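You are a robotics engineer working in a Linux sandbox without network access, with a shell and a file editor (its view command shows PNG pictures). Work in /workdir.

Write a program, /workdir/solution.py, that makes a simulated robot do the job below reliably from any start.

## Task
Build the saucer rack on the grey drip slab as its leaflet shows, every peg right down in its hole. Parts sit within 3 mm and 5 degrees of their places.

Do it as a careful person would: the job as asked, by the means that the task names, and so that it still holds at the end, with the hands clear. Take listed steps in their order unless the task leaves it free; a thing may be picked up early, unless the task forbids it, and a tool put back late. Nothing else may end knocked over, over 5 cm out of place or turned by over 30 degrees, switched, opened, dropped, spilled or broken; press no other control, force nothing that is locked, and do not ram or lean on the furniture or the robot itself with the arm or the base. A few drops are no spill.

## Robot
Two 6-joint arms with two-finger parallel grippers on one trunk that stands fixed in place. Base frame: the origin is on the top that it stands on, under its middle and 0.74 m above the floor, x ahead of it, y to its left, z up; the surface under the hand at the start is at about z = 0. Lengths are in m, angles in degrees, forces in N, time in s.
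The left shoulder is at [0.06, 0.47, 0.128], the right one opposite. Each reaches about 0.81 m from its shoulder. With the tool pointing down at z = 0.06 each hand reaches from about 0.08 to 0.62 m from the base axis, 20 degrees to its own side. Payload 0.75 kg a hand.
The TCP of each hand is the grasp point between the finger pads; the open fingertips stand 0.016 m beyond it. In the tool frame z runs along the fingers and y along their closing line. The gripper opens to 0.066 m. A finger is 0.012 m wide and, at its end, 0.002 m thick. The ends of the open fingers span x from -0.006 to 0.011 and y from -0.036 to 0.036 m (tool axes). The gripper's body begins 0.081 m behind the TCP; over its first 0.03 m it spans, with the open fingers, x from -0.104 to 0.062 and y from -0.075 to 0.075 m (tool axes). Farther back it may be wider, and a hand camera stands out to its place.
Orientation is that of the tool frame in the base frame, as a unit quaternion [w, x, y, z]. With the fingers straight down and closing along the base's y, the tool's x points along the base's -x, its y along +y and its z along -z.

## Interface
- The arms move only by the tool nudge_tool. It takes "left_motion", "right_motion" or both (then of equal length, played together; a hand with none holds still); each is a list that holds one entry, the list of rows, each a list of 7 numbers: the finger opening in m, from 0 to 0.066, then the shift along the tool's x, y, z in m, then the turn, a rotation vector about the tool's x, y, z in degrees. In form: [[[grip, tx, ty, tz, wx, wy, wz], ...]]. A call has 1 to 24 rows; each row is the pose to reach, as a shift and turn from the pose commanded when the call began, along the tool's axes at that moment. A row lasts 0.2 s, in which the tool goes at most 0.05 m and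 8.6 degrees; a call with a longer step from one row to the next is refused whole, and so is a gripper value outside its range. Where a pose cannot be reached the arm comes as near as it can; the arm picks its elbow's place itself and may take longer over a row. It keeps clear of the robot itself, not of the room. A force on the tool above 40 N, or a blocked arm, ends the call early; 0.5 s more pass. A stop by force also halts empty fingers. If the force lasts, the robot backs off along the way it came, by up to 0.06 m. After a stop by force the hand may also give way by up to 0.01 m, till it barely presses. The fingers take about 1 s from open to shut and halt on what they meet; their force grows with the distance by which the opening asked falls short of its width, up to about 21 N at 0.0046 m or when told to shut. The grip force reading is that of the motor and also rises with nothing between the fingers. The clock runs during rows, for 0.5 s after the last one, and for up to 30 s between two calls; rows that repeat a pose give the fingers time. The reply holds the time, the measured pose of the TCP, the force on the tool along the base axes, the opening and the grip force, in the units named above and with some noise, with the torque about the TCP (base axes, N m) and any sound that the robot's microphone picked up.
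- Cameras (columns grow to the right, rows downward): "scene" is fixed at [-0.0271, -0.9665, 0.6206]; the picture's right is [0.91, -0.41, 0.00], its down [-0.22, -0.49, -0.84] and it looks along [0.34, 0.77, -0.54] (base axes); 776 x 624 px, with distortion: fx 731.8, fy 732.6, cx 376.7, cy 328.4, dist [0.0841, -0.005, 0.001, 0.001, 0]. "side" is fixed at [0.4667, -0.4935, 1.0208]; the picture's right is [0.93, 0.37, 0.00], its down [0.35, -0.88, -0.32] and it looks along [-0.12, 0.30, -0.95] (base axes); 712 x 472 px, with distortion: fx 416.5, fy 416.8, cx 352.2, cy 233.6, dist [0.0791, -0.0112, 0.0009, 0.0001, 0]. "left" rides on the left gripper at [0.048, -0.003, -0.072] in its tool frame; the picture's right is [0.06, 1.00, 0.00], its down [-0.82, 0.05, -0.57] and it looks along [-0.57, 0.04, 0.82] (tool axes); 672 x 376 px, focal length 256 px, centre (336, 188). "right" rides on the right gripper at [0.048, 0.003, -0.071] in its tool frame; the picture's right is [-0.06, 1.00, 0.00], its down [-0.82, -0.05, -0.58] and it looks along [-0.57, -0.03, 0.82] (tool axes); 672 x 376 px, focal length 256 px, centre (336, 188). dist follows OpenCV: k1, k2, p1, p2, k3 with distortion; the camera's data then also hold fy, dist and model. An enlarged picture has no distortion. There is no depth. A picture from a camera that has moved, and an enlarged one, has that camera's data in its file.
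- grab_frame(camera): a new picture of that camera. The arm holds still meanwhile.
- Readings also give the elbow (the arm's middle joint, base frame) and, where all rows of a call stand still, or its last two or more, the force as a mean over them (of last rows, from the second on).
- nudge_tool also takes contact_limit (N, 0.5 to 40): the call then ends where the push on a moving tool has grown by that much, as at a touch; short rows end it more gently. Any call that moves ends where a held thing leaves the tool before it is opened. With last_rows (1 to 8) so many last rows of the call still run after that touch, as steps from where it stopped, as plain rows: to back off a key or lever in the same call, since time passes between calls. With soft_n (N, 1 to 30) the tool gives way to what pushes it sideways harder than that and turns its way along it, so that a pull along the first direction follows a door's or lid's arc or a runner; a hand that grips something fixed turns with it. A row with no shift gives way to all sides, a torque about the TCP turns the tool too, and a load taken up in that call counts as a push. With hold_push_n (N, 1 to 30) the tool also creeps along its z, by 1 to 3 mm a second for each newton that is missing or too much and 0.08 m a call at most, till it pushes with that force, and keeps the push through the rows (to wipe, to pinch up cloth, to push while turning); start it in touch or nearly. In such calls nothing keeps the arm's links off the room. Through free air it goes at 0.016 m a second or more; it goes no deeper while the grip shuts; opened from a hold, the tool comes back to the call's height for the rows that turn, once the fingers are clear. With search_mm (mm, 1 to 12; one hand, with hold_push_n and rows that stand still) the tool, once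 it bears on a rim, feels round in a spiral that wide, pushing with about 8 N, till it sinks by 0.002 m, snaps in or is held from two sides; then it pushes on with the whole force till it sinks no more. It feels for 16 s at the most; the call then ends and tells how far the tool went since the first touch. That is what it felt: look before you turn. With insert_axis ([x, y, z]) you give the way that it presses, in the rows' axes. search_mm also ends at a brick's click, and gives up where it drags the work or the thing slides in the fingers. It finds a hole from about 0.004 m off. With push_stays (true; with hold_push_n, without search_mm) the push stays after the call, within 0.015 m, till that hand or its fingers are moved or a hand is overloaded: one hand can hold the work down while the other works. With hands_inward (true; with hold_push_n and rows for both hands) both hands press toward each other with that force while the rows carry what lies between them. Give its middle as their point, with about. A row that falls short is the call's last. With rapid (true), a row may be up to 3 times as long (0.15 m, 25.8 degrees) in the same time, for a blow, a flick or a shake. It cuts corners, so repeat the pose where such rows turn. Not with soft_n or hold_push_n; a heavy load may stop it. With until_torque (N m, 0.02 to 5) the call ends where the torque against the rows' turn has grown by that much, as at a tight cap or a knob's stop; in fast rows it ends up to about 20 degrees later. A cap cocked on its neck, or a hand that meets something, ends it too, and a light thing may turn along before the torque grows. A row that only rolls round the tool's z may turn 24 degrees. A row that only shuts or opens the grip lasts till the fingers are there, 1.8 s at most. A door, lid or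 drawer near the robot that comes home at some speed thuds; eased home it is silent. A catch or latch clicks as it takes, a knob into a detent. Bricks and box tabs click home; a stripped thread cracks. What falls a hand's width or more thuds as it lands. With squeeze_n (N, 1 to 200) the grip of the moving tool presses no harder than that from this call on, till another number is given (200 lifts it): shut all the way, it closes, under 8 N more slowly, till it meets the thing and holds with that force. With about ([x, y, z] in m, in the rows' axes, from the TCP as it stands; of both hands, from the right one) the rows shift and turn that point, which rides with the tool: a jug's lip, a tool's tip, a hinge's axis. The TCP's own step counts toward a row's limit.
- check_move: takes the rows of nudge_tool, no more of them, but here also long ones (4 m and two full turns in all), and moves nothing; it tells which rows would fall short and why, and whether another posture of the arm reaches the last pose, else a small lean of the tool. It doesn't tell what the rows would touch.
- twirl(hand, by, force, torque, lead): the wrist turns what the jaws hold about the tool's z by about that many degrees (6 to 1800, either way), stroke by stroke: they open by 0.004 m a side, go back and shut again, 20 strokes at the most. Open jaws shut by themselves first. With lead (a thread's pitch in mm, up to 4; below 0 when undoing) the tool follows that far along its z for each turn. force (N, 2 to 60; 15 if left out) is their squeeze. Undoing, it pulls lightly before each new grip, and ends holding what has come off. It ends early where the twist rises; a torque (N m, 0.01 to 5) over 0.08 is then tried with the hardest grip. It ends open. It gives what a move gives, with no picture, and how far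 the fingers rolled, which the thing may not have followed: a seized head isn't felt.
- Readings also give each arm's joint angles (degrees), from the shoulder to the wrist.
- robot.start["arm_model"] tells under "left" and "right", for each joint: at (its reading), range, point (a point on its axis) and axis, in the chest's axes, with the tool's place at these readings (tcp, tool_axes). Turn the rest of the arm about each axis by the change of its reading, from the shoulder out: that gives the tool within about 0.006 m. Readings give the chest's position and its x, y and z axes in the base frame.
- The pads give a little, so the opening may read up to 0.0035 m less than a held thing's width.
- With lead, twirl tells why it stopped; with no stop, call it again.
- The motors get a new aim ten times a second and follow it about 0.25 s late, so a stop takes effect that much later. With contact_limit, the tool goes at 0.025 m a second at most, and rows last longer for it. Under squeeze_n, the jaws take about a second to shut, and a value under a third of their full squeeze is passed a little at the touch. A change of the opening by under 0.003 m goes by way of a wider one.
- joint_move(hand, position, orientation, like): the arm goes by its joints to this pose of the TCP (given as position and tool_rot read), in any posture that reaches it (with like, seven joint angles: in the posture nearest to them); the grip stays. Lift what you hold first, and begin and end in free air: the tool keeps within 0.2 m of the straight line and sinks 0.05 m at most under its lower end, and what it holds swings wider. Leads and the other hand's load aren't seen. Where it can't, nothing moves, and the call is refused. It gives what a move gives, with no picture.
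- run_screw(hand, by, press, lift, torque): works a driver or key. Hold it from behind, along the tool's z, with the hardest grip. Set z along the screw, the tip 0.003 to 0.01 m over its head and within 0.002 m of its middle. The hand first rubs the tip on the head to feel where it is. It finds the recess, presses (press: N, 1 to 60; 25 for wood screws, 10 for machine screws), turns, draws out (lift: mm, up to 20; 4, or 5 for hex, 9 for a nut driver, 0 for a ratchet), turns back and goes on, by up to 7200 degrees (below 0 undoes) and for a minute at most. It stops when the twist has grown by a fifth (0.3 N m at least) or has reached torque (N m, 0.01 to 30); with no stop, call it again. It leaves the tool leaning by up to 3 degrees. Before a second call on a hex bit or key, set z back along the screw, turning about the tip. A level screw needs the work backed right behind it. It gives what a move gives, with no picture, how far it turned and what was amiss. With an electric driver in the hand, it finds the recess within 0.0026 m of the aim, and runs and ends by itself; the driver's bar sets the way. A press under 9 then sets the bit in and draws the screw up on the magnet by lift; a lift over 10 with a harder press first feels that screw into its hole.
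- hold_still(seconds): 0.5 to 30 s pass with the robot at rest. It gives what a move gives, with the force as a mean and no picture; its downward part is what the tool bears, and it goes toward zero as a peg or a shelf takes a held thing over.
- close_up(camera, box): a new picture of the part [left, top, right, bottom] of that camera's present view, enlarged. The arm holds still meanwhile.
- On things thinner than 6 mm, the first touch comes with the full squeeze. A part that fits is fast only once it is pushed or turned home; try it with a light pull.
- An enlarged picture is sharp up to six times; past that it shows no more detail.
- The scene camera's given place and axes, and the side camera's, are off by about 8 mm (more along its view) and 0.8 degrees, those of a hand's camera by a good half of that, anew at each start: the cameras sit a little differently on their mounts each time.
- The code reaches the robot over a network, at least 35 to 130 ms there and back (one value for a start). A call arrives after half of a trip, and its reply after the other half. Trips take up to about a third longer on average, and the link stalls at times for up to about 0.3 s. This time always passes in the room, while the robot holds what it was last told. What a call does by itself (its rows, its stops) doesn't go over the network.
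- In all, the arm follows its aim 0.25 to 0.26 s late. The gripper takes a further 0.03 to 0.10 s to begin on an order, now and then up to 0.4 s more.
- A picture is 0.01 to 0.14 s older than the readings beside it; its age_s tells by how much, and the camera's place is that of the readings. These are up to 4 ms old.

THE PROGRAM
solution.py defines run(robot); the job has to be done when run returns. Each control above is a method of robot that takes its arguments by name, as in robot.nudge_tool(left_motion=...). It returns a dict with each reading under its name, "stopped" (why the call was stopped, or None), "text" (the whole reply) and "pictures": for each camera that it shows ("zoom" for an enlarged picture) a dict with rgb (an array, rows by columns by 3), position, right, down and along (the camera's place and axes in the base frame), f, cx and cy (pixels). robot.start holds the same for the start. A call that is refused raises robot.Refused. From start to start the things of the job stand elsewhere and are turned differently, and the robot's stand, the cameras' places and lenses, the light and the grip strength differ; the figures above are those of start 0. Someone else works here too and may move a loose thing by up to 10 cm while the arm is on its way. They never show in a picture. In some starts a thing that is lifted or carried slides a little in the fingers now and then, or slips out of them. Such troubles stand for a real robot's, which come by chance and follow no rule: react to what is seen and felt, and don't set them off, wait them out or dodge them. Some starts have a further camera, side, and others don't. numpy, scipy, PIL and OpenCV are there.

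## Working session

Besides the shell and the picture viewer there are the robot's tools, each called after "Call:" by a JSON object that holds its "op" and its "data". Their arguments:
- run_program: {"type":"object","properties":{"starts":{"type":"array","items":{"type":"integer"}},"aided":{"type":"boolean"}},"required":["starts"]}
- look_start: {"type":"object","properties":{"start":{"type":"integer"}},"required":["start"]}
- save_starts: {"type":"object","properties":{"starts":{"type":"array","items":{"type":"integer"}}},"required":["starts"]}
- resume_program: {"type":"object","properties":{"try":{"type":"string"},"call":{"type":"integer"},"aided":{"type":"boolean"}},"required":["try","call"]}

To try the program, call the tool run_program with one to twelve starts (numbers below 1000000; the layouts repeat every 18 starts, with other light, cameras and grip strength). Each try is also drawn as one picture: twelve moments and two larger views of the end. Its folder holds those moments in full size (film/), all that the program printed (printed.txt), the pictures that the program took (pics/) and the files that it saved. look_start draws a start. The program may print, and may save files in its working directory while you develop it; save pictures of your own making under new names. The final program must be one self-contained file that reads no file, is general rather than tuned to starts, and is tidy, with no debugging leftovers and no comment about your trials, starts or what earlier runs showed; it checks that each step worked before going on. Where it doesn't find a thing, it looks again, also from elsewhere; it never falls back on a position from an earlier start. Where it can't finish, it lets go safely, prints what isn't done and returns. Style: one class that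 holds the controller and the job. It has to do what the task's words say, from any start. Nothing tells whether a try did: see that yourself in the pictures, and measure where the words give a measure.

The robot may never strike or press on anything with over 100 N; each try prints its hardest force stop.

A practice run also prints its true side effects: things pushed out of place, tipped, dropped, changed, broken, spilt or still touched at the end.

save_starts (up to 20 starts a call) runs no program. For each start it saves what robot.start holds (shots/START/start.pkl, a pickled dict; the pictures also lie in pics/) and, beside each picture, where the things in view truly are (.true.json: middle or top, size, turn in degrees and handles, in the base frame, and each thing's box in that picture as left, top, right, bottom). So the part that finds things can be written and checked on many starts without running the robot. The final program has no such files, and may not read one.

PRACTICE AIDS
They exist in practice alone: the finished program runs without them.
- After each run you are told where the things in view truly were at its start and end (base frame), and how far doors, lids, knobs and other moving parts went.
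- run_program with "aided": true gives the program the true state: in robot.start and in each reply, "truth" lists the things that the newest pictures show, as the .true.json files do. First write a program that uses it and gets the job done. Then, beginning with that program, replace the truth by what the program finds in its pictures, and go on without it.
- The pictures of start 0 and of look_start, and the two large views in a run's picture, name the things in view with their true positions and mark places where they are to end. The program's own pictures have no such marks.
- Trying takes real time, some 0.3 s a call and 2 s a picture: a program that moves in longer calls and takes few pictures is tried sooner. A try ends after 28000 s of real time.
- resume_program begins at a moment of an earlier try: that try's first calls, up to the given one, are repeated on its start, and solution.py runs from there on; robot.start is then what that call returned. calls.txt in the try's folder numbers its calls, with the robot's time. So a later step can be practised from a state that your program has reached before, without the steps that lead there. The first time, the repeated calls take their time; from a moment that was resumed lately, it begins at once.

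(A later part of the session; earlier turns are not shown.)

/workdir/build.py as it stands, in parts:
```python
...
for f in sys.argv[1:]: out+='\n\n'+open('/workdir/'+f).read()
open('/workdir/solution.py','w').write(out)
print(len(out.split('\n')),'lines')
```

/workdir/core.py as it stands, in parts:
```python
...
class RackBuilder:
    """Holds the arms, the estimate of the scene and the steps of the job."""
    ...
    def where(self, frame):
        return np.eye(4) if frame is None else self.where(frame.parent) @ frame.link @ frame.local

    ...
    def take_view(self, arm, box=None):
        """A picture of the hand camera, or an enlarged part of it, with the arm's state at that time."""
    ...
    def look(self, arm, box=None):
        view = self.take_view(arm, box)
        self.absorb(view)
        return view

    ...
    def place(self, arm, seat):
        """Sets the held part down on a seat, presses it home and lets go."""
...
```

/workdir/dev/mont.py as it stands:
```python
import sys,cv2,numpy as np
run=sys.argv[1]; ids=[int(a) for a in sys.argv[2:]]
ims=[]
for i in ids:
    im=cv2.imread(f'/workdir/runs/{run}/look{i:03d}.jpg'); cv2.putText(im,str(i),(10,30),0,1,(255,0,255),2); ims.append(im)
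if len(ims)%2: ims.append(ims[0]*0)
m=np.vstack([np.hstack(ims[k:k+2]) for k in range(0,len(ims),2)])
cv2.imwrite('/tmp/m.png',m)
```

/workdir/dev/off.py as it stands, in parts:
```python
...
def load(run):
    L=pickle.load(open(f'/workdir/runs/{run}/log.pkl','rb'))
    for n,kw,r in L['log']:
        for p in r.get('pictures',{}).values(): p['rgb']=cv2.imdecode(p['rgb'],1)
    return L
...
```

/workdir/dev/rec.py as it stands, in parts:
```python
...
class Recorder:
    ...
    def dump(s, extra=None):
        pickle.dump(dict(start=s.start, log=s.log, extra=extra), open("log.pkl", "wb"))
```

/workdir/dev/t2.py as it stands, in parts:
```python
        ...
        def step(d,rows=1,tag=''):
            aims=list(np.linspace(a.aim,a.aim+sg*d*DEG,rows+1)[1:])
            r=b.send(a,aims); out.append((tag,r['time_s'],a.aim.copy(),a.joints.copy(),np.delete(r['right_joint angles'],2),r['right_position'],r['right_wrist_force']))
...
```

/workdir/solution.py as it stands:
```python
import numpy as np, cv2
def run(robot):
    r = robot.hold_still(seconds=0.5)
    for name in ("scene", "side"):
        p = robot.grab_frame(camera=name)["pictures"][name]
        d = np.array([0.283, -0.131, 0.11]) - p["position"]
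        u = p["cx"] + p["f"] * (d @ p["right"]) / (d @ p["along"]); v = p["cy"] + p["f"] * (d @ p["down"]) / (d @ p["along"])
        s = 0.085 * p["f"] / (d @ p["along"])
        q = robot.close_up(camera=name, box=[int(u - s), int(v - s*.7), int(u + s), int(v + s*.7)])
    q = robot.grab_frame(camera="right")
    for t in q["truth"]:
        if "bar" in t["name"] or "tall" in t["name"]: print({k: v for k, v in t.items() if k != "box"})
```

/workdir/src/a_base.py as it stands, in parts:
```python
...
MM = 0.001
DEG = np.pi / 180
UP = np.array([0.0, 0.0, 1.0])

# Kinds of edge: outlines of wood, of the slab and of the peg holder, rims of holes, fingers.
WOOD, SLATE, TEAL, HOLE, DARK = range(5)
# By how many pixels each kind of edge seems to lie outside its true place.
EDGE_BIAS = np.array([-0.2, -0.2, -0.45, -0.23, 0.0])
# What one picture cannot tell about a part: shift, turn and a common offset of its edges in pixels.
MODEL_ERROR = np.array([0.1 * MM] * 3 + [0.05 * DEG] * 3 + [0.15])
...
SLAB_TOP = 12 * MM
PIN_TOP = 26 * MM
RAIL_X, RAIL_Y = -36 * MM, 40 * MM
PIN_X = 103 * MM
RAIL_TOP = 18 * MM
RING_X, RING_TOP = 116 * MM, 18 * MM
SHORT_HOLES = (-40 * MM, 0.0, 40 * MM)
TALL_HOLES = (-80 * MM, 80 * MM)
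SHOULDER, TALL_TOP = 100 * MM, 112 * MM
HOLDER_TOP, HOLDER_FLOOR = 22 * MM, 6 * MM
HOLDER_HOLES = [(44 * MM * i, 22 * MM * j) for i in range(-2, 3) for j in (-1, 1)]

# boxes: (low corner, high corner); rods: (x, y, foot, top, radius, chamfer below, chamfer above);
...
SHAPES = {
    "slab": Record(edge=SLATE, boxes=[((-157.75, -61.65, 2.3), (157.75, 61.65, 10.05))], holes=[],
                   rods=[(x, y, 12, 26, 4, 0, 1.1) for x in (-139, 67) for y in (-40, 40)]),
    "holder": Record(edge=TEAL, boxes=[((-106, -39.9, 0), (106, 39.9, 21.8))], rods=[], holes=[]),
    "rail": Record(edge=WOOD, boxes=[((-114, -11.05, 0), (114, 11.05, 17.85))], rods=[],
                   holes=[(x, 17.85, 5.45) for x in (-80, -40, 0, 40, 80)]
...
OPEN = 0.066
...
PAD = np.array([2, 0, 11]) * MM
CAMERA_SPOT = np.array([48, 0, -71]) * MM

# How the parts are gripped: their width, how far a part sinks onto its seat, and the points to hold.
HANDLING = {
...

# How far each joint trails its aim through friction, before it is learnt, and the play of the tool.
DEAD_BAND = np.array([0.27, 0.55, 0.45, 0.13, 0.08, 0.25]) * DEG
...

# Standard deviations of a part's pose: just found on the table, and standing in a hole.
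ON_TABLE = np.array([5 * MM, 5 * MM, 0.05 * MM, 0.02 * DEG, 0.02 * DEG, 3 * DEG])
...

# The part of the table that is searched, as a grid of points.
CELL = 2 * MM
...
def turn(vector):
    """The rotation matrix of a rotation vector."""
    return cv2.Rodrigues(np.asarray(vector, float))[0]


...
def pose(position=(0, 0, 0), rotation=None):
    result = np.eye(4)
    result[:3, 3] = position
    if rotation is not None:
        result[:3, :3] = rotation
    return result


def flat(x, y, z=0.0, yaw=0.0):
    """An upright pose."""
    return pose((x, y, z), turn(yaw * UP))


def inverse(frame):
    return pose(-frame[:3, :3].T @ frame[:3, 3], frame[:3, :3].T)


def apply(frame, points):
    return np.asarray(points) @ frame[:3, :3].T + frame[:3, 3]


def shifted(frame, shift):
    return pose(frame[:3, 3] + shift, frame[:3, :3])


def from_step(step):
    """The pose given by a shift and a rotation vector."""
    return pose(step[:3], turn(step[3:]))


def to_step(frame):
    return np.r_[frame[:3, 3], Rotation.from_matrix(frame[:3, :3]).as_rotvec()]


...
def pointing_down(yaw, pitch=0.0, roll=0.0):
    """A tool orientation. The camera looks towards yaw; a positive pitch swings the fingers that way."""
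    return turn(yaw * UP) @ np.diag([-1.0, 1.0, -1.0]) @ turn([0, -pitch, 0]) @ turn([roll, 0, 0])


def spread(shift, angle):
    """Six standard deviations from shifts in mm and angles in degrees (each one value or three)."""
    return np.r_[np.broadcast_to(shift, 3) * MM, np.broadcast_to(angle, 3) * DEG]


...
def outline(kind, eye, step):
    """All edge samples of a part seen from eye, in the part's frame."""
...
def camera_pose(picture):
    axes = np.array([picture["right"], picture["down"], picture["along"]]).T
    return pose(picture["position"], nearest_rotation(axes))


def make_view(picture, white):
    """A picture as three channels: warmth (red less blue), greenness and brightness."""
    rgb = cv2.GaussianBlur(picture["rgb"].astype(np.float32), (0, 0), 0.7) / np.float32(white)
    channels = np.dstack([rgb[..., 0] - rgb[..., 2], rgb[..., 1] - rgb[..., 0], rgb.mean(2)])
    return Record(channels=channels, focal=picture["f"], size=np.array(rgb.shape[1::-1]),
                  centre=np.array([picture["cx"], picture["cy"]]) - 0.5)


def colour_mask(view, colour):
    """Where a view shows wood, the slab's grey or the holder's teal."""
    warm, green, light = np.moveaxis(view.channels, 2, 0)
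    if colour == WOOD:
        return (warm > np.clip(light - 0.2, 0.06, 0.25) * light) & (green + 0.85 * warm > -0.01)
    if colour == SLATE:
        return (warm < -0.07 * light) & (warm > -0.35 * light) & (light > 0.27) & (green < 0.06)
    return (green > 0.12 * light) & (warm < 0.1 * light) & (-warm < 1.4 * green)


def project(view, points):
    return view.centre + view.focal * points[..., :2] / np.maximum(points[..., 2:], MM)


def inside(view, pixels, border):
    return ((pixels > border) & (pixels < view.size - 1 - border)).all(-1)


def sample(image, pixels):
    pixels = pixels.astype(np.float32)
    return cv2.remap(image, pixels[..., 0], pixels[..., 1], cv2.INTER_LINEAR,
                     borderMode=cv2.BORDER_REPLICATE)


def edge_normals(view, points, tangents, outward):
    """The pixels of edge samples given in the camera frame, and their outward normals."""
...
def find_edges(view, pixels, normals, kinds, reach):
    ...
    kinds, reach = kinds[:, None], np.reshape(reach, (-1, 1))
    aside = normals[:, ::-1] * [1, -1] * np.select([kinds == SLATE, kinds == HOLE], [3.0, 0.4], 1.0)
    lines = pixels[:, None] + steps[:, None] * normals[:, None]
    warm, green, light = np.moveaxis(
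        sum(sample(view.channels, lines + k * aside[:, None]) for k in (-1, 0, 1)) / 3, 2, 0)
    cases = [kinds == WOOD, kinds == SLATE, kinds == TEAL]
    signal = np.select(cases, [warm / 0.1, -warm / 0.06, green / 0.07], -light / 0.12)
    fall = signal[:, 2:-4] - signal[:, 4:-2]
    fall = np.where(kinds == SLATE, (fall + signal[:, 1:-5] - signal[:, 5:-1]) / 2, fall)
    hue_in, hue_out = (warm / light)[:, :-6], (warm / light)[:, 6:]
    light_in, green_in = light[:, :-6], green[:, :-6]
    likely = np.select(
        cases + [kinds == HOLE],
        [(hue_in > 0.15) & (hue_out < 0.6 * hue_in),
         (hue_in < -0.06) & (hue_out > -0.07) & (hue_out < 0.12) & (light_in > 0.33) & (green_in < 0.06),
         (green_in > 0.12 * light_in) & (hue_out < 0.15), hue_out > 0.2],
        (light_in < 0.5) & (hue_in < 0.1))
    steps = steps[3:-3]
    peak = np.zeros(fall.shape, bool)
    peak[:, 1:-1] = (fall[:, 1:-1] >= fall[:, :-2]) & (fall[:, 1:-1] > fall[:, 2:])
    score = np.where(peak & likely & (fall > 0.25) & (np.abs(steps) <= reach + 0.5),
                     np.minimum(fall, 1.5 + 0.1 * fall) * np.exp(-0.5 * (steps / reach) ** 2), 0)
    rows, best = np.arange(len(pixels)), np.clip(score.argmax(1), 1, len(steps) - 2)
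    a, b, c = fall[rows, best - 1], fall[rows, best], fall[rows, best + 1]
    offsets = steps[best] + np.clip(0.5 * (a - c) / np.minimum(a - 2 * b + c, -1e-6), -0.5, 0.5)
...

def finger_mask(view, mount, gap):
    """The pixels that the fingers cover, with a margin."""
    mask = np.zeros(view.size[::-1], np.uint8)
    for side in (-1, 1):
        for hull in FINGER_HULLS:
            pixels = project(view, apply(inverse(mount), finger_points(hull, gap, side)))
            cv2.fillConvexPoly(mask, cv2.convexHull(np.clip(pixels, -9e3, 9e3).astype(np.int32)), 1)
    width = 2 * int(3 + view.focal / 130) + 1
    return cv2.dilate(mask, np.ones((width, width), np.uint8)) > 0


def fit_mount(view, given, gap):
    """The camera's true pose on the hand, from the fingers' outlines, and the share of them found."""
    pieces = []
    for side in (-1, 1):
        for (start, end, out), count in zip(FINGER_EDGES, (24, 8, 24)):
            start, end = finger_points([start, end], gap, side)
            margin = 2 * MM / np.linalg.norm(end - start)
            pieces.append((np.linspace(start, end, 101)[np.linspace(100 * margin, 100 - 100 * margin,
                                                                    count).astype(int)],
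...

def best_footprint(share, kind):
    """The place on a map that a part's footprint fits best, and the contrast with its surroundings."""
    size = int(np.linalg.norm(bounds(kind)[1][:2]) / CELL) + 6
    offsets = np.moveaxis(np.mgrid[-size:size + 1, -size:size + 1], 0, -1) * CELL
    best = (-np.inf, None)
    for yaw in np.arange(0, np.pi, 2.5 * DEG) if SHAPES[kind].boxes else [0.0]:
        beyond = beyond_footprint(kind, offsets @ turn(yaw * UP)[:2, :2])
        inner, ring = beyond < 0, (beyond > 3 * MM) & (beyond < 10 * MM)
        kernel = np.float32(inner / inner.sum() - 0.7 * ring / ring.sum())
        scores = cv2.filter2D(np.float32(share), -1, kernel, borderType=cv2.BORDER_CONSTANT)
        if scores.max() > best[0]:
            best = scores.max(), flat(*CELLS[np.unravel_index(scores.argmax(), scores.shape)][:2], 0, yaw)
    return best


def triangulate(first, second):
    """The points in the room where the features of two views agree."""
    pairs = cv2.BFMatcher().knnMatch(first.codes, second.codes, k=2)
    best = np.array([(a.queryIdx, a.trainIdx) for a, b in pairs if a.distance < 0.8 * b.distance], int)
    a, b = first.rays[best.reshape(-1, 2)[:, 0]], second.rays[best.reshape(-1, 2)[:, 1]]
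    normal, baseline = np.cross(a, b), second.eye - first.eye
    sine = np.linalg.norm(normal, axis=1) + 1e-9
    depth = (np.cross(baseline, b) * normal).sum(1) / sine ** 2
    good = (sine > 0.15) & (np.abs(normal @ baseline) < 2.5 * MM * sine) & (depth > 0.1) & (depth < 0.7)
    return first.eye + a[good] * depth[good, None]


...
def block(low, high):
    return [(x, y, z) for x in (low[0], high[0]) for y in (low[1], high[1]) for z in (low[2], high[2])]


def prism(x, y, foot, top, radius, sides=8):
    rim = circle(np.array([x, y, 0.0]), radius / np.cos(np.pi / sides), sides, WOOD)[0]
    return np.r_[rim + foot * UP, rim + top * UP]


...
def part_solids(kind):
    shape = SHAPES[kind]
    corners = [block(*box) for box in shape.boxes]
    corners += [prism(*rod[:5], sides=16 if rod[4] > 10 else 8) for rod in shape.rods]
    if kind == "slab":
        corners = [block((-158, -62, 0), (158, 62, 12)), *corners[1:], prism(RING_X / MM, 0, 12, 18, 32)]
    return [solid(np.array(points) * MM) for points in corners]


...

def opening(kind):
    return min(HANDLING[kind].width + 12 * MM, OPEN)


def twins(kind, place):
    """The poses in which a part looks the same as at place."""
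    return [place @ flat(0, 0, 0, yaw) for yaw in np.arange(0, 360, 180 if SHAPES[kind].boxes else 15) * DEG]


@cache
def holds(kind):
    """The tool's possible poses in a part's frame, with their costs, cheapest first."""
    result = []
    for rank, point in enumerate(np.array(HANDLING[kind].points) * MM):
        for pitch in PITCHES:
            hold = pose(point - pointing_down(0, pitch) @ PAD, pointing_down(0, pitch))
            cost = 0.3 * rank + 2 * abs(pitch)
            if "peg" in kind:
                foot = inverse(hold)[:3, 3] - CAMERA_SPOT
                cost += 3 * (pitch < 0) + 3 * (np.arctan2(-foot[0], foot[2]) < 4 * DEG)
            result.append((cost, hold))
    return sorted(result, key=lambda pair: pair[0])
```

View /tmp/m.png

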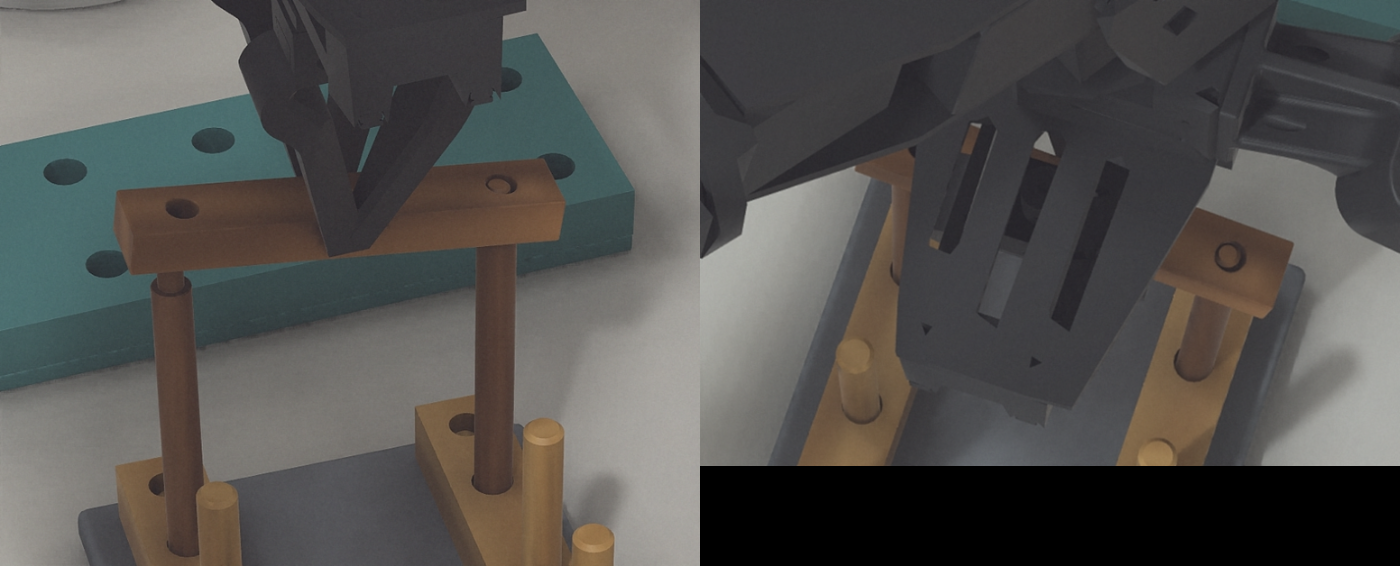

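```bash
cd /workdir
cat > dev/replay.py <<'E'
"""replays a run's own solution.py against its log and saves the estimate before each look"""
import sys,pickle,importlib.util,copy,numpy as np,cv2,os
run=sys.argv[1]; d=f'/workdir/runs/{run}'
spec=importlib.util.spec_from_file_location('old',d+'/solution.py'); m=importlib.util.module_from_spec(spec); spec.loader.exec_module(m)
L=pickle.load(open(d+'/log.pkl','rb'))
class Fake:
    start=L['start']; k=0; Refused=Exception
    def __getattr__(s,name):
        def call(**kw):
            n,_,r=L['log'][s.k]; assert n==name,(n,name,s.k); s.k+=1
            return {**r,'pictures':{c:{**p,'rgb':cv2.imdecode(p['rgb'],1)} for c,p in r['pictures'].items()}}
        return call
R=Fake(); b=m.RackBuilder(R); snaps=[]; look=b.look
def g(arm,box=None,*a,**k):
    st={k:v for k,v in vars(b).items() if k!='robot' and not callable(v)}
    snaps.append((R.k,pickle.dumps(st))); return look(arm,box,*a,**k)
b.look=g
try: b.run()
except Exception as e: print('ended',repr(e))
pickle.dump(snaps,open(d+'/snaps.pkl','wb')); print(len(snaps),R.k)
E
time OMP_NUM_THREADS=1 python3 dev/replay.py 007_start2
```

```text
ended RuntimeError('the bar did not go right down')
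106 313
real	0m37.295s
user	0m37.145s
sys	0m0.852s
```

```bash
cd /workdir && cat >> dev/off.py <<'E'
class Snaps:
    def __init__(s,run):
        s.L=load(run); s.snaps=pickle.load(open(f'/workdir/runs/{run}/snaps.pkl','rb'))
    def get(s,n):
        """the builder before look n (from 1), its arm and the reply"""
        k,st=s.snaps[n-1]; b=RackBuilder.__new__(RackBuilder); vars(b).update(pickle.loads(st))
        name,kw,r=s.L['log'][k]
        b.robot=Record(grab_frame=lambda **kw:r,close_up=lambda **kw:r)
        arm=getattr(b,kw['camera'])
        return b,arm,kw.get('box'),list(r['pictures'].values())[0]
E
cat > dev/held1.py <<'E'
from off import *
S=Snaps('007_start2'); tiles=[]
for n in range(1,107):
    b,arm,box,pic=S.get(n)
    if arm.held and 'peg' in arm.held.kind and box and n%1==0:
        v=b.take_view(arm,box); w,g,l=np.moveaxis(v.channels,2,0)
        rgb=np.clip(255*(pic['rgb']/arm.white)**0.6,0,255).astype(np.uint8)[...,::-1]
        hue=cv2.applyColorMap(np.clip(128+400*w/l,0,255).astype(np.uint8),cv2.COLORMAP_JET)
        t=np.hstack([rgb[:,296:376],hue[:,296:376]]); cv2.putText(t,str(n),(2,15),0,.5,(255,0,255),1); tiles.append(t)
print(len(tiles))
while len(tiles)%10: tiles.append(tiles[0]*0)
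cv2.imwrite('/tmp/m.png',np.vstack([np.hstack(tiles[k:k+10]) for k in range(0,len(tiles),10)]))
E
cd dev && OMP_NUM_THREADS=1 python3 held1.py
```

```text
30
```

View /tmp/m.png

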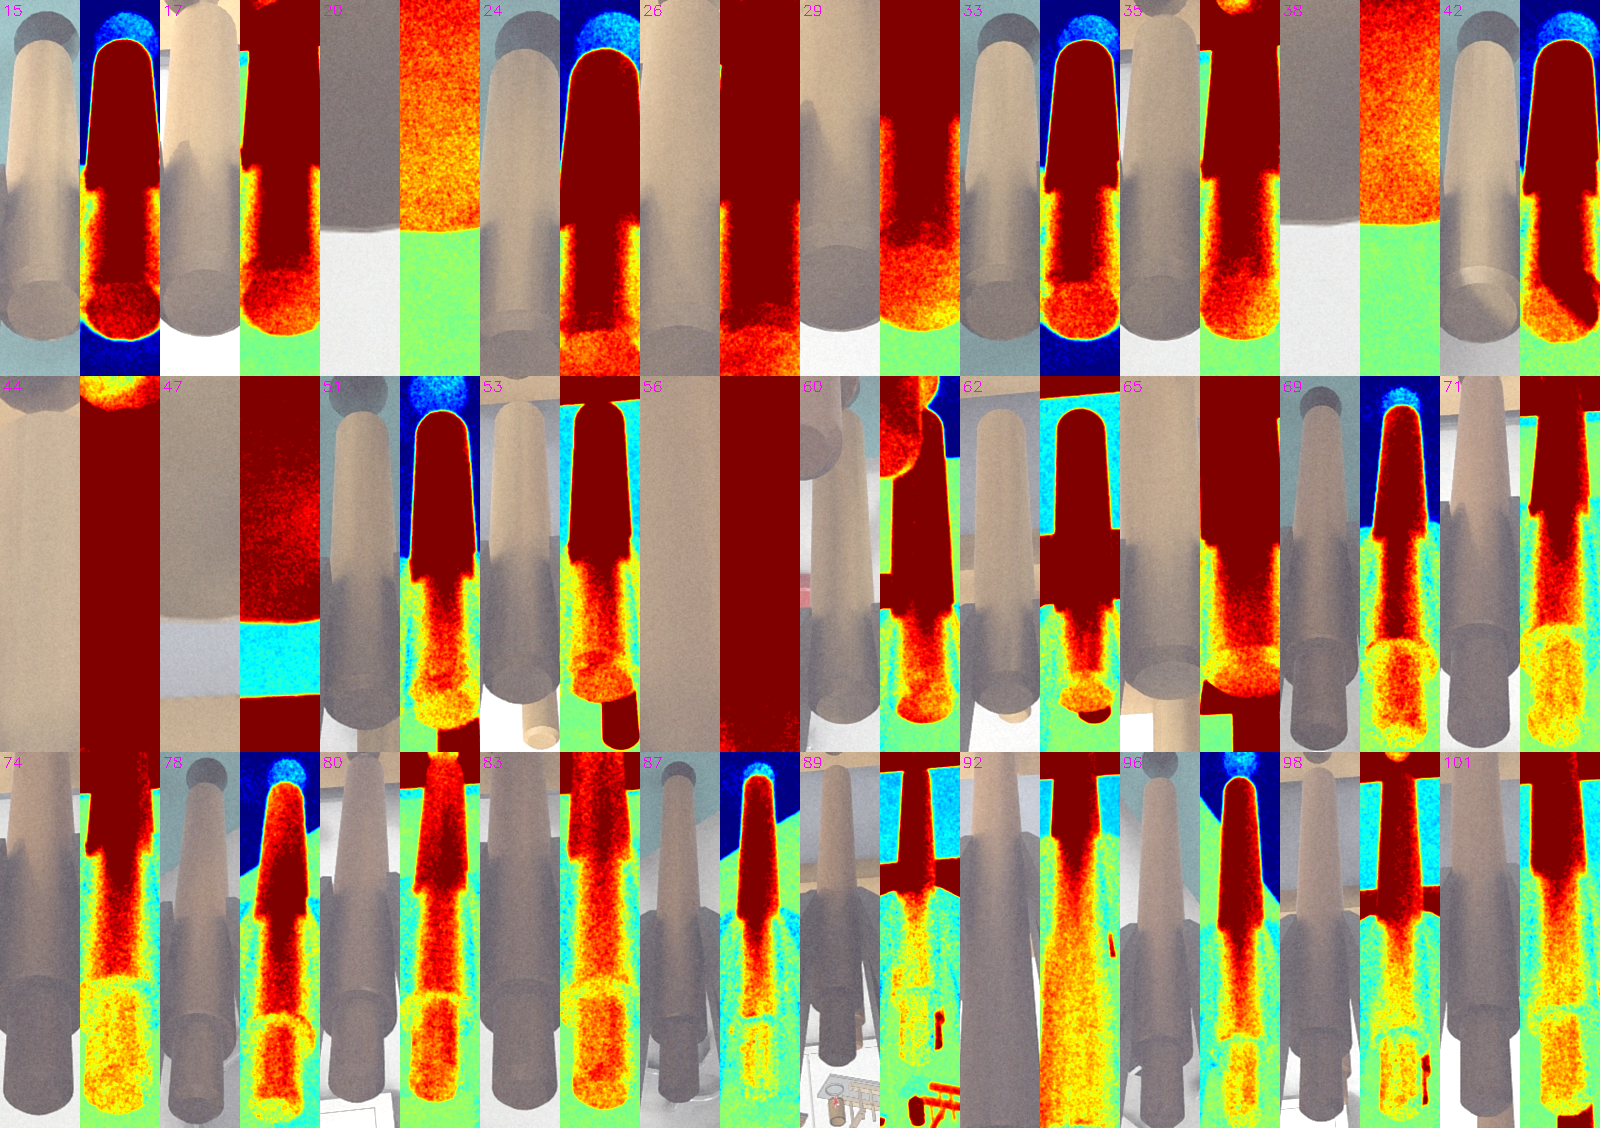

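```bash
cd /workdir/dev && cat > ana4.py <<'E'
from off import *
L=pickle.load(open('/workdir/runs/007_start2/log.pkl','rb'))
def reading(r):
    w,x,y,z=r['right_tool_rot']; return pose(r['right_position'],Rotation.from_quat([x,y,z,w]).as_matrix())
b=RackBuilder(Record(start=L['start'])); G=b.right.given_mount; U=spread(1,1)
D=[];prev=None;E=[];C=[];pc=None
for n,kw,r in L['log']:
    if n in('grab_frame','close_up'):
        p=list(r['pictures'].values())[0]
        D.append(to_step(reading(r)@np.eye(4)@np.eye(4))*0+to_step(inverse(reading(r))@camera_pose(p)@inverse(G))/U)
        if prev is not None: E.append(to_step(inverse(prev)@reading(r))/U)
        if pc is not None: C.append(to_step(inverse(pc)@camera_pose(p))/U)
        pc=camera_pose(p)
    else: pc=None
    prev=reading(r)
D=np.array(D);print('cam-derived vs reading mean',D.mean(0).round(3),'sd',D.std(0).round(3))
np.set_printoptions(precision=3)
print('reading to reading (still)',np.std(E,0)); print('cam to cam',np.std(C,0))
r=L['log'][30][2]; print(r['right_position'],r['right_tool_rot'],r['right_joint angles'],r['right_finger_gap']); print(L['log'][29][2]['text'][:700])
p=[r for n,kw,r in L['log'] if n=='grab_frame'][5]['pictures']['right']; print({k:v for k,v in p.items() if k!='rgb'})
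E
OMP_NUM_THREADS=1 python3 ana4.py; sed -n 232,262p ../src/a_base.py
```

```text
            for point in np.linspace(a, b, int(length) + 2)[1:]]


# ---------------------------------------------------------------- shapes

def bounds(kind):
    """The low and the high corner of a box around a part."""
    shape = SHAPES[kind]
    corners = [corner for box in shape.boxes for corner in box]
    for x, y, foot, top, radius, _, _ in shape.rods:
        corners += [(x - radius, y - radius, foot), (x + radius, y + radius, top)]
    return np.min(corners, 0) * MM, np.max(corners, 0) * MM


def box_outline(eye, low, high, kind, step):
    """Samples (points, tangents, outward directions, kinds) on the outline of a box seen from eye."""
    corners, pieces = np.array([low, high]), []
    for along in range(3):
        b, c = (along + 1) % 3, (along + 2) % 3
        count = max(2, int((high[along] - low[along]) / step))
        for i, j in ((0, 0), (0, 1), (1, 0), (1, 1)):
            out = np.zeros(3)
            out[b], out[c] = 2 * i - 1, 2 * j - 1
            if ((eye[b] - corners[i, b]) * out[b] > 0) == ((eye[c] - corners[j, c]) * out[c] > 0):
                continue
            points = np.zeros((count, 3))
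            points[:, along] = np.linspace(low[along] + 3 * MM, high[along] - 3 * MM, count)
            points[:, b], points[:, c] = corners[i, b], corners[j, c]
            pieces.append((points, np.tile(np.eye(3)[along], (count, 1)), np.tile(out, (count, 1)),
                           np.full(count, kind)))
    return piecesTraceback (most recent call last):
  File "/workdir/dev/ana4.py", line 10, in <module>
    D.append(to_step(reading(r)@np.eye(4)@np.eye(4))*0+to_step(inverse(reading(r))@camera_pose(p)@inverse(G))/U)
                     ~~~~~~~^^^
  File "/workdir/dev/ana4.py", line 4, in reading
    w,x,y,z=r['right_tool_rot']; return pose(r['right_position'],Rotation.from_quat([x,y,z,w]).as_matrix())
            ~^^^^^^^^^^^^^^^^^^
KeyError: 'right_tool_rot'
```

```bash
cd /workdir/dev && cat > ana4.py <<'E'
from off import *
L=pickle.load(open('/workdir/runs/007_start2/log.pkl','rb'))
def reading(r):
    w,x,y,z=r['right_tool_rot']; return pose(r['right_position'],Rotation.from_quat([x,y,z,w]).as_matrix())
b=RackBuilder(Record(start=L['start'])); G=b.right.given_mount; U=spread(1,1)
D=[];prev=None;C=[];pc=None
for n,kw,r in L['log']:
    if n in('grab_frame','close_up'):
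        p=list(r['pictures'].values())[0]
        if pc is None and prev is not None: D.append(to_step(inverse(prev)@camera_pose(p)@inverse(G))/U)
        if pc is not None: C.append(to_step(inverse(pc)@camera_pose(p))/U)
        pc=camera_pose(p)
    else: pc=None; prev=reading(r)
np.set_printoptions(precision=3)
D=np.array(D);print('cam-derived vs reading mean',D.mean(0),'sd',D.std(0),'median abs dev',np.median(abs(D-np.median(D,0)),0)*1.48)
print('cam to cam',np.std(C,0))
r=[r for n,kw,r in L['log'] if n=='nudge_tool'][40]; print(r['right_position'],r['right_tool_rot'],r['right_joint angles'],r['right_finger_gap']); print(r['text'][:900])
r=[r for n,kw,r in L['log'] if n=='grab_frame'][5]; p=r['pictures']['right']; print({k:v for k,v in p.items() if k!='rgb'}); print(r.keys())
E
OMP_NUM_THREADS=1 python3 ana4.py; sed -n 222,233p ../src/a_base.py; sed -n 263,269p ../src/a_base.py
```

```text
cam-derived vs reading mean [ 0.124  0.209 -0.027 -0.008 -0.036  0.011] sd [0.204 0.29  0.201 0.053 0.055 0.05 ] median abs dev [0.191 0.309 0.184 0.066 0.048 0.051]
cam to cam [0.051 0.079 0.093 0.012 0.018 0.011]
[0.2414, -0.2165, 0.0769] [-0.017, -0.703, 0.711, 0.006] [53.8, -0.1, 0.0, 120.5, 1.0, 61.5, -36.1] 0.0224
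time_s: 109.5
left_position: [0.2966, 0.4036, 0.2677]
left_tool_rot: [-0.002, -0.001, 1.0, -0.009]
left_wrist_force: [0.0, 0.5, 0.1]
left_mean force: [0.03, -0.34, 0.09]
left_ft_torque: [-0.01, 0.03, 0.05]
left_finger_gap: 0.0659
left_finger_force: 0.1
left_joint angles: [14.8, -21.0, 0.0, 103.8, 1.1, 97.2, 15.0]
left_elbow: [0.0099, 0.483, 0.429]
right_position: [0.2414, -0.2165, 0.0769]
right_tool_rot: [-0.017, -0.703, 0.711, 0.006]
right_wrist_force: [-0.4, 0.8, -0.9]
right_mean force: [0.42, 0.77, -0.6]
right_ft_torque: [0.02, -0.06, -0.01]
right_finger_gap: 0.0224
right_finger_force: 0.1
right_joint angles: [53.8, -0.1, 0.0, 120.5, 1.0, 61.5, -36.1]
right_elbow: [0.0949, -0.422, 0.4281]
right joints allow a turn about the tool's z of: [210.0, -140.0]
chest position: [-0.0001, -0.0, 0.128]
chest axes: [[1.0, 0.0, 0.0], [0.0, 1.0, 0.0], [0.0, 0.0, 1.0]]
{'position': array([ 0.215, -0.349,  0.352]), 'right': array([-0.999,  0.055,  0.001]), 'down': array([0.045, 0.813, 0.581]), 'along': array([ 0.031,  0.58 , -0.814]), 'f': 256.5, 'cx': 336.0, 'cy': 188.0, 'age_s': 0.029}
dict_keys(['stopped', 'text', 'taken', 'pictures'])
    along = np.r_[0, np.cumsum(row_lengths(path, tool_of) + 1e-9)]
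    rows = np.arange(int(along[-1] / (0.85 * speed)) + 3) + 1
    steps = np.minimum(np.minimum(rows / 2, rows[::-1] / 3), 1)
    marks = np.cumsum(steps) / steps.sum() * along[-1]
    return np.transpose([np.interp(marks, along, column) for column in np.transpose(path)])


def within_row_limits(path, tool_of):
    """The path after its first point, with steps that are too long for a row split up."""
    return [point for a, b, length in zip(path, path[1:], row_lengths(path, tool_of))
            for point in np.linspace(a, b, int(length) + 2)[1:]]



def circle(centre, radius, count, kind):
    angles = (np.arange(count) + 0.5) * 2 * np.pi / count
    out = np.c_[np.cos(angles), np.sin(angles), np.zeros(count)]
    return centre + radius * out, np.cross(UP, out), out, np.full(count, kind)
```

```bash
cd /workdir && cp -r src src_v1
python3 - <<'E'
import re
s=open('src/a_base.py').read()
def rep(a,b,n=1):
    global s
    assert s.count(a)>=1,a
    s=s.replace(a,b) if n==0 else s.replace(a,b,n)
rep('''# Kinds of edge: outlines of wood, of the slab and of the peg holder, rims of holes, fingers.
WOOD, SLATE, TEAL, HOLE, DARK = range(5)
# By how many pixels each kind of edge seems to lie outside its true place.
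EDGE_BIAS = np.array([-0.2, -0.2, -0.45, -0.23, 0.0])
''','''# Kinds of edge: outlines of wood, of the slab and of the peg holder, rims of holes, outlines of wood
# in the hand's shadow and of the fingers. BARE is the colour of the empty table.
WOOD, SLATE, TEAL, HOLE, SHADED, DARK, BARE = range(7)
# By how many pixels each kind of edge seems to lie outside its true place, and how sharp it is.
EDGE_BIAS = np.array([-0.2, -0.2, -0.45, -0.23, -0.1])
EDGE_WIDTH = np.array([0.5, 1.2, 0.8, 0.5, 0.5]) * MM
''')
rep('''PIN_TOP = 26 * MM
RAIL_X, RAIL_Y = -36 * MM, 40 * MM
PIN_X = 103 * MM
RAIL_TOP = 18 * MM
RING_X, RING_TOP = 116 * MM, 18 * MM
''','''RAIL_X, RAIL_Y = -36 * MM, 40 * MM
RING_X = 116 * MM
''')
rep('''SHOULDER, TALL_TOP = 100 * MM, 112 * MM
HOLDER_TOP, HOLDER_FLOOR = 22 * MM, 6 * MM
HOLDER_HOLES = [(44 * MM * i, 22 * MM * j) for i in range(-2, 3) for j in (-1, 1)]
''','''SHOULDER = 100 * MM
HOLDER_HOLES = [(44 * MM * i, 22 * MM * j, 6 * MM) for i in range(-2, 3) for j in (-1, 1)]
# Where a part takes the foot or the hole of the next one.
SOCKETS = {"rail": [(x, 0, 0) for x in SHORT_HOLES + TALL_HOLES], "tall peg": [(0, 0, SHOULDER)]}
COUNTS = {"holder": 1, "rail": 2, "cup": 1, "bar": 2, "tall peg": 4, "short peg": 6}
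''')
rep('''    "slab": Record(edge=SLATE, boxes=[((-157.75, -61.65, 2.3), (157.75, 61.65, 10.05))], holes=[],
                   rods=[(x, y, 12, 26, 4, 0, 1.1) for x in (-139, 67) for y in (-40, 40)]),
''','''    "slab": Record(edge=SLATE, boxes=[((-157.75, -61.65, 2.3), (157.75, 61.65, 10.05))], rods=[], holes=[]),
    "pins": Record(edge=WOOD, boxes=[], holes=[],
                   rods=[(x, y, 12, 26, 4, 0, 1.1) for x in (-139, 67) for y in (-40, 40)]),
''')
a=s.index('# How the parts are gripped'); b=s.index('# How far each joint trails')
s=s[:a]+'''# How the parts are handled, in mm. width: between the fingers; depth: how far a part sinks onto its
# seat; feet: the holes or the foot that must meet it; points: where to hold it; core: a line inside
# it; aside: how far beside its seat the hand stops to look.
HANDLING = {
    "rail": Record(width=22, depth=14, feet=(-103, 103), aside=0, core=((-100, 0, 14), (100, 0, 14)),
                   points=[(x, 0, 9) for x in (0, 20, -20, 45, -45)]),
    "short peg": Record(width=10, depth=18, feet=(0,), aside=30, core=((0, 0, 25), (0, 0, 60)),
                        points=[(0, 0, 56), (0, 0, 63), (0, 0, 46)]),
    "tall peg": Record(width=10, depth=18, feet=(0,), aside=30, core=((0, 0, 78), (0, 0, 100)),
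                       points=[(0, 0, 78), (0, 0, 92), (0, 0, 60)]),
    "bar": Record(width=18, depth=12, feet=(-40, 40), aside=55, core=((-30, 0, 6), (30, 0, 6)),
                  points=[(x, 0, 7.5) for x in (0, 15, -15)]),
    "cup": Record(width=54, depth=6, feet=(0,), aside=0, core=((0, 0, 30), (0, 0, 70)),
                  points=[(0, 0, 62), (0, 0, 50)]),
}
PITCHES = np.array([0, 10, -10, 18, -18, 25, -25, 32, 38, -35, 45, -45, 55, -55, 65, 90]) * DEG
# How a part enters its seat: the point that is centred (0 is its first foot, 1 its last), and the
# heights of its feet in mm before and after that. A bar takes one tip first, since tips can give way.
LEVEL_ENTRY = [(0.5, 3, -6)]
BAR_ENTRY = [(0, (3, 10), (-4, 3)), (1, (-4, 3), -5)]
# Sideways offsets in mm for one attempt after the other to find a seat.
OFFSETS = [(0, 0), (0, 0), (0.9, 0), (-0.9, 0), (0, 0.9), (0, -0.9)]
# The cost of a grip above which a part is first moved to a better place.
AWKWARD = 6.0

'''+s[b:]
a=s.index('# Standard deviations of a part'); b=s.index('# The part of the table that is searched')
s=s[:a]+'''# Standard deviations of a part's pose: found on the table, sitting in a seat, and added at each step.
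ON_TABLE = np.array([5 * MM, 5 * MM, 0.05 * MM, 0.02 * DEG, 0.02 * DEG, 3 * DEG])
SEATED = np.array([0.6 * MM, 0.6 * MM, 0.15 * MM, 0.1 * DEG, 0.1 * DEG, 0.4 * DEG])
DRIFT = np.array([0.15 * MM, 0.15 * MM, 0.03 * MM, 0.02 * DEG, 0.02 * DEG, 0.05 * DEG])
# The same for a held part, in the tool's axes: just gripped, after a slip, and without one.
GRIPPED = np.array([0.7 * MM, 0.6 * MM, 0.7 * MM, 1.0 * DEG, 1.2 * DEG, 0.7 * DEG])
SLIPPED = np.array([1.2 * MM, 0.3 * MM, 1.5 * MM, 0.4 * DEG, 1.5 * DEG, 0.3 * DEG])
CREEP = np.array([0.15 * MM, 0.1 * MM, 0.4 * MM, 0.15 * DEG, 0.4 * DEG, 0.1 * DEG])

# Where a hand looks from: x, y, z, then yaw and pitch in degrees. The second round of the search
# looks from other sides and farther out.
SEARCH = [[(0.24, -0.21, 0.31, 0, 3), (0.22, -0.05, 0.28, 20, 12), (0.33, -0.04, 0.27, 60, 20),
           (0.28, -0.15, 0.27, 90, 10), (0.22, -0.30, 0.28, 90, 0), (0.38, -0.14, 0.27, 0, 15),
           (0.38, -0.30, 0.30, 0, 12), (0.42, -0.48, 0.30, 0, 10), (0.27, -0.33, 0.30, -90, 0),
           (0.27, -0.47, 0.30, 0, 0), (0.17, -0.22, 0.30, 0, -15)],
          [(0.27, -0.24, 0.27, 0, 0), (0.16, -0.10, 0.28, 90, 10), (0.15, 0.0, 0.27, 60, 25),
           (0.28, 0.0, 0.26, 75, 28), (0.38, -0.08, 0.26, 45, 25), (0.40, -0.22, 0.27, 70, 10),
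           (0.43, -0.36, 0.29, -30, 10), (0.36, -0.50, 0.29, -60, 10), (0.24, -0.55, 0.30, -60, 0),
           (0.22, -0.34, 0.27, -70, -5), (0.18, -0.26, 0.27, 110, 0), (0.33, -0.20, 0.25, -60, 0)]]
LEFT_VIEWS = [(0.24, 0.10, 0.27, -90, 12), (0.20, 0.06, 0.25, -45, 10), (0.36, 0.10, 0.25, -110, 10),
              (0.30, 0.10, 0.22, -20, 15)]
INSPECTION = [(-0.03, 0.0, 0.22, 0, 5), (0.0, 0.06, 0.22, -90, 5), (0.0, -0.06, 0.22, 90, 5)]

'''+s[b:]
rep('''def make_view(picture, white):
    """A picture as three channels: warmth (red less blue), greenness and brightness."""
    rgb = cv2.GaussianBlur(picture["rgb"].astype(np.float32), (0, 0), 0.7) / np.float32(white)
    channels = np.dstack([rgb[..., 0] - rgb[..., 2], rgb[..., 1] - rgb[..., 0], rgb.mean(2)])
    return Record(channels=channels, focal=picture["f"], size=np.array(rgb.shape[1::-1]),
                  centre=np.array([picture["cx"], picture["cy"]]) - 0.5)
''','''def make_view(picture, white, scale=1.0):
    """A picture as three channels: warmth (red less blue), greenness and brightness."""
    rgb = cv2.resize(picture["rgb"].astype(np.float32), None, fx=scale, fy=scale, interpolation=cv2.INTER_AREA)
    rgb = cv2.GaussianBlur(rgb, (0, 0), 0.7) / np.float32(white)
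    channels = np.dstack([rgb[..., 0] - rgb[..., 2], rgb[..., 1] - rgb[..., 0], rgb.mean(2)])
    return Record(channels=channels, focal=scale * picture["f"], size=np.array(rgb.shape[1::-1]),
                  centre=scale * np.array([picture["cx"], picture["cy"]]) - 0.5)
''')
rep('''    """Where a view shows wood, the slab's grey or the holder's teal."""
''','''    """Where a view shows wood, the slab's grey, the holder's teal or the bare table."""
''')
rep('''    return (green > 0.12 * light) & (warm < 0.1 * light) & (-warm < 1.4 * green)
''','''    if colour == TEAL:
        return (green > 0.12 * light) & (warm < 0.1 * light) & (-warm < 1.4 * green)
    contrast = cv2.morphologyEx(light, cv2.MORPH_GRADIENT, np.ones((5, 5), np.uint8))
    return (light > 0.6) & (np.abs(warm) < 0.07) & (np.abs(green) < 0.05) & (contrast < 0.1)
''')
rep('''    fall = np.where(kinds == SLATE, (fall + signal[:, 1:-5] - signal[:, 5:-1]) / 2, fall)
''','''    fall = np.where(kinds == SLATE, (fall + signal[:, 1:-5] - signal[:, 5:-1]) / 2, fall)
    fall = np.where(kinds == SHADED, np.maximum(fall, (warm[:, 2:-4] - warm[:, 4:-2]) / 0.1), fall)
''')
rep('''        cases + [kinds == HOLE],
''','''        cases + [kinds == HOLE, kinds == SHADED],
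''')
rep('''(hue_out < 0.15), hue_out > 0.2],
''','''(hue_out < 0.15), hue_out > 0.2,
         (light_in < 0.45) | (hue_in > 0.15)],
''')
a=s.index('def finger_mask'); b=s.index('def fit_mount')
s=s[:a]+'''def silhouette(view, bodies):
    """The pixels that convex bodies cover, with a margin. Their corners are in the camera frame."""
    mask = np.zeros(view.size[::-1], np.uint8)
    for corners in bodies:
        pixels = np.clip(project(view, corners), -9e3, 9e3)
        cv2.fillConvexPoly(mask, cv2.convexHull(pixels.astype(np.int32)), 1)
    width = 2 * int(3 + view.focal / 130) + 1
    return cv2.dilate(mask, np.ones((width, width), np.uint8)) > 0


def in_sight(view, pixels, hidden):
    """Which pixels lie in the picture and outside a mask of hidden ones."""
    column, row = np.moveaxis(np.clip(np.rint(pixels), 0, view.size - 1).astype(int), -1, 0)
    return ((pixels > 4) & (pixels < view.size - 5)).all(-1) & ~hidden[row, column]


def in_shadow(points, kinds):
    """The kinds of edge for samples on a held part, given in the tool's frame."""
    deep = (points[..., 2] < 8 * MM) & (np.linalg.norm(points, axis=-1) < 60 * MM)
    return np.where(deep & (kinds == WOOD), SHADED, kinds)


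def find_slip(view, mount, kind, local):
    """The held part's pose after the slide and pivot that explain a view best, and what they gain."""
    seen = inverse(mount) @ local
    points, tangents, outward, kinds = outline(kind, inverse(seen)[:3, 3], np.ptp(bounds(kind), 0).max() / 50)
    normals = edge_normals(view, apply(seen, points), tangents @ seen[:3, :3].T, outward @ seen[:3, :3].T)[1]
    slides = np.mgrid[-6:7:2, 0:1, -14:15].reshape(3, -1).T * MM
    best, still = (-np.inf, None), 0
    for pivot in np.arange(-14, 15) * DEG:
        turned = pose(PAD) @ from_step([0, 0, 0, 0, pivot, 0]) @ pose(-PAD) @ local
        moved = apply(turned, points) + slides[:, None]
        ahead = apply(inverse(mount), moved)
        pixels, margin = project(view, ahead), normals * 0.8 * MM * view.focal / ahead[..., 2:]
        inner, outer = sample(view.channels, pixels - margin), sample(view.channels, pixels + margin)
        warmer, darker = (inner - outer)[..., 0] / 0.12, (outer - inner)[..., 2] / 0.15
        role = in_shadow(moved, kinds)
        edge = np.select([role == WOOD, role == HOLE], [warmer, darker], np.maximum(warmer, darker))
        empty = (role != HOLE) & (inner[..., 2] > 0.45) & (inner[..., 0] < 0.08 * inner[..., 2])
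        scores = (np.where(empty, -1, np.clip(edge, 0, 1)) * in_sight(view, pixels, view.covered)).sum(1)
        scores -= np.abs(slides / MM) @ (0.5, 0, 0.15) + 0.15 * abs(pivot) / DEG
        still = still if pivot else scores[len(slides) // 2]
        if scores.max() > best[0]:
            best = scores.max(), shifted(turned, slides[scores.argmax()])
    return best[1], best[0] - still


'''+s[b:]
rep('''def inside(view, pixels, border):
    return ((pixels > border) & (pixels < view.size - 1 - border)).all(-1)


''','')
rep('''def bounds(kind):''','''@cache
def bounds(kind):''')
rep('''def best_footprint(share, kind):''','''def kernel_offsets(kind):
    """The offsets of the cells of a map that a part and its surroundings can cover."""
    size = int(np.linalg.norm(bounds(kind)[1][:2]) / CELL) + 6
    return np.moveaxis(np.mgrid[-size:size + 1, -size:size + 1], 0, -1) * CELL


def best_footprint(share, kind):''')
rep('''    size = int(np.linalg.norm(bounds(kind)[1][:2]) / CELL) + 6
    offsets = np.moveaxis(np.mgrid[-size:size + 1, -size:size + 1], 0, -1) * CELL
    best = (-np.inf, None)
''','''    offsets, best = kernel_offsets(kind), (-np.inf, None)
''')
rep('''def triangulate(first, second):''','''def poses_along(points, kind):
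    """The poses in which a part could lie along a heap of points."""
    middle = points.mean(0)
    axis = np.linalg.svd(points - middle, full_matrices=False)[2][0]
    middle = middle + axis * np.percentile((points - middle) @ axis, [2, 98]).mean()
    side = np.cross(UP + 1e-6, axis)
    side /= np.linalg.norm(side)
    lying = pose(middle, np.c_[axis, side, np.cross(axis, side)])
    turns = [(0, 0, 0), (90, 0, 0)] if SHAPES[kind].boxes else [(0, 90, 0), (0, -90, 0)]
    return [lying @ pose(rotation=turn(np.array(angles) * DEG)) @ pose(-np.mean(bounds(kind), 0))
            for angles in turns]


def triangulate(first, second):''')
rep('''        corners = [block((-158, -62, 0), (158, 62, 12)), *corners[1:], prism(RING_X / MM, 0, 12, 18, 32)]''',
'''        corners = [block((-158, -62, 0), (158, 62, 12)), prism(RING_X / MM, 0, 12, 18, 32)]''')
a=s.index('def opening(kind):')
s=s[:a]+'''def opening(kind):
    return min((HANDLING[kind].width + 12) * MM, OPEN)


def feet_of(kind):
    return np.outer(HANDLING[kind].feet, (MM, 0, 0))


@cache
def twins(kind, with_flips=False):
    """The turns that leave a part looking the same: about its upright axis, or also end over end."""
    turns = [flat(0, 0, 0, yaw) for yaw in np.arange(0, 360, 180 if SHAPES[kind].boxes else 15) * DEG]
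    if with_flips and kind in ("rail", "bar", "short peg"):
        flip = from_step([0, 0, sum(bounds(kind))[2], np.pi, 0, 0])
        turns += [flip @ twin for twin in turns]
    return turns


@cache
def holds(kind):
    """The tool's possible poses in a part's frame, with their costs, cheapest first."""
    result = []
    for rank, point in enumerate(np.array(HANDLING[kind].points) * MM):
        for pitch in PITCHES:
            hold = pose(point - pointing_down(0, pitch) @ PAD, pointing_down(0, pitch))
            cost = 0.3 * rank + 2 * abs(pitch)
            if "peg" in kind:
                foot = inverse(hold)[:3, 3] - CAMERA_SPOT
                cost += 3 * (pitch < 0) + 3 * (np.arctan2(-foot[0], foot[2]) < 4 * DEG)
            result.append((cost, hold))
    return sorted(result, key=lambda pair: pair[0])


def leaflet_steps():
    """The kind and the place on the slab of each part, in the order of the leaflet."""
    sides = (RAIL_Y, -RAIL_Y)
    steps = [("rail", flat(RAIL_X, y, SLAB_TOP)) for y in sides]
    for kind, holes in (("short peg", SHORT_HOLES), ("tall peg", TALL_HOLES)):
        steps += [(kind, flat(RAIL_X + x, y, SLAB_TOP)) for y in sides for x in holes]
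    steps += [("bar", flat(RAIL_X + x, 0, SLAB_TOP + SHOULDER, 90 * DEG)) for x in TALL_HOLES]
    return steps + [("cup", flat(RING_X, 0, SLAB_TOP))]
'''
open('src/a_base.py','w').write(s)
E
grep -n "def pointing_down" -A3 src/a_base.py; df -h /workdir | tail -1; du -sh runs/007_start2
```

```text
202:def pointing_down(yaw, pitch=0.0, roll=0.0):
203-    """A tool orientation. The camera looks towards yaw; a positive pitch swings the fingers that way."""
204-    return turn(yaw * UP) @ np.diag([-1.0, 1.0, -1.0]) @ turn([0, -pitch, 0]) @ turn([roll, 0, 0])
205-
/dev/vda        252G  1.9G   80G   3% /
133M	runs/007_start2
```

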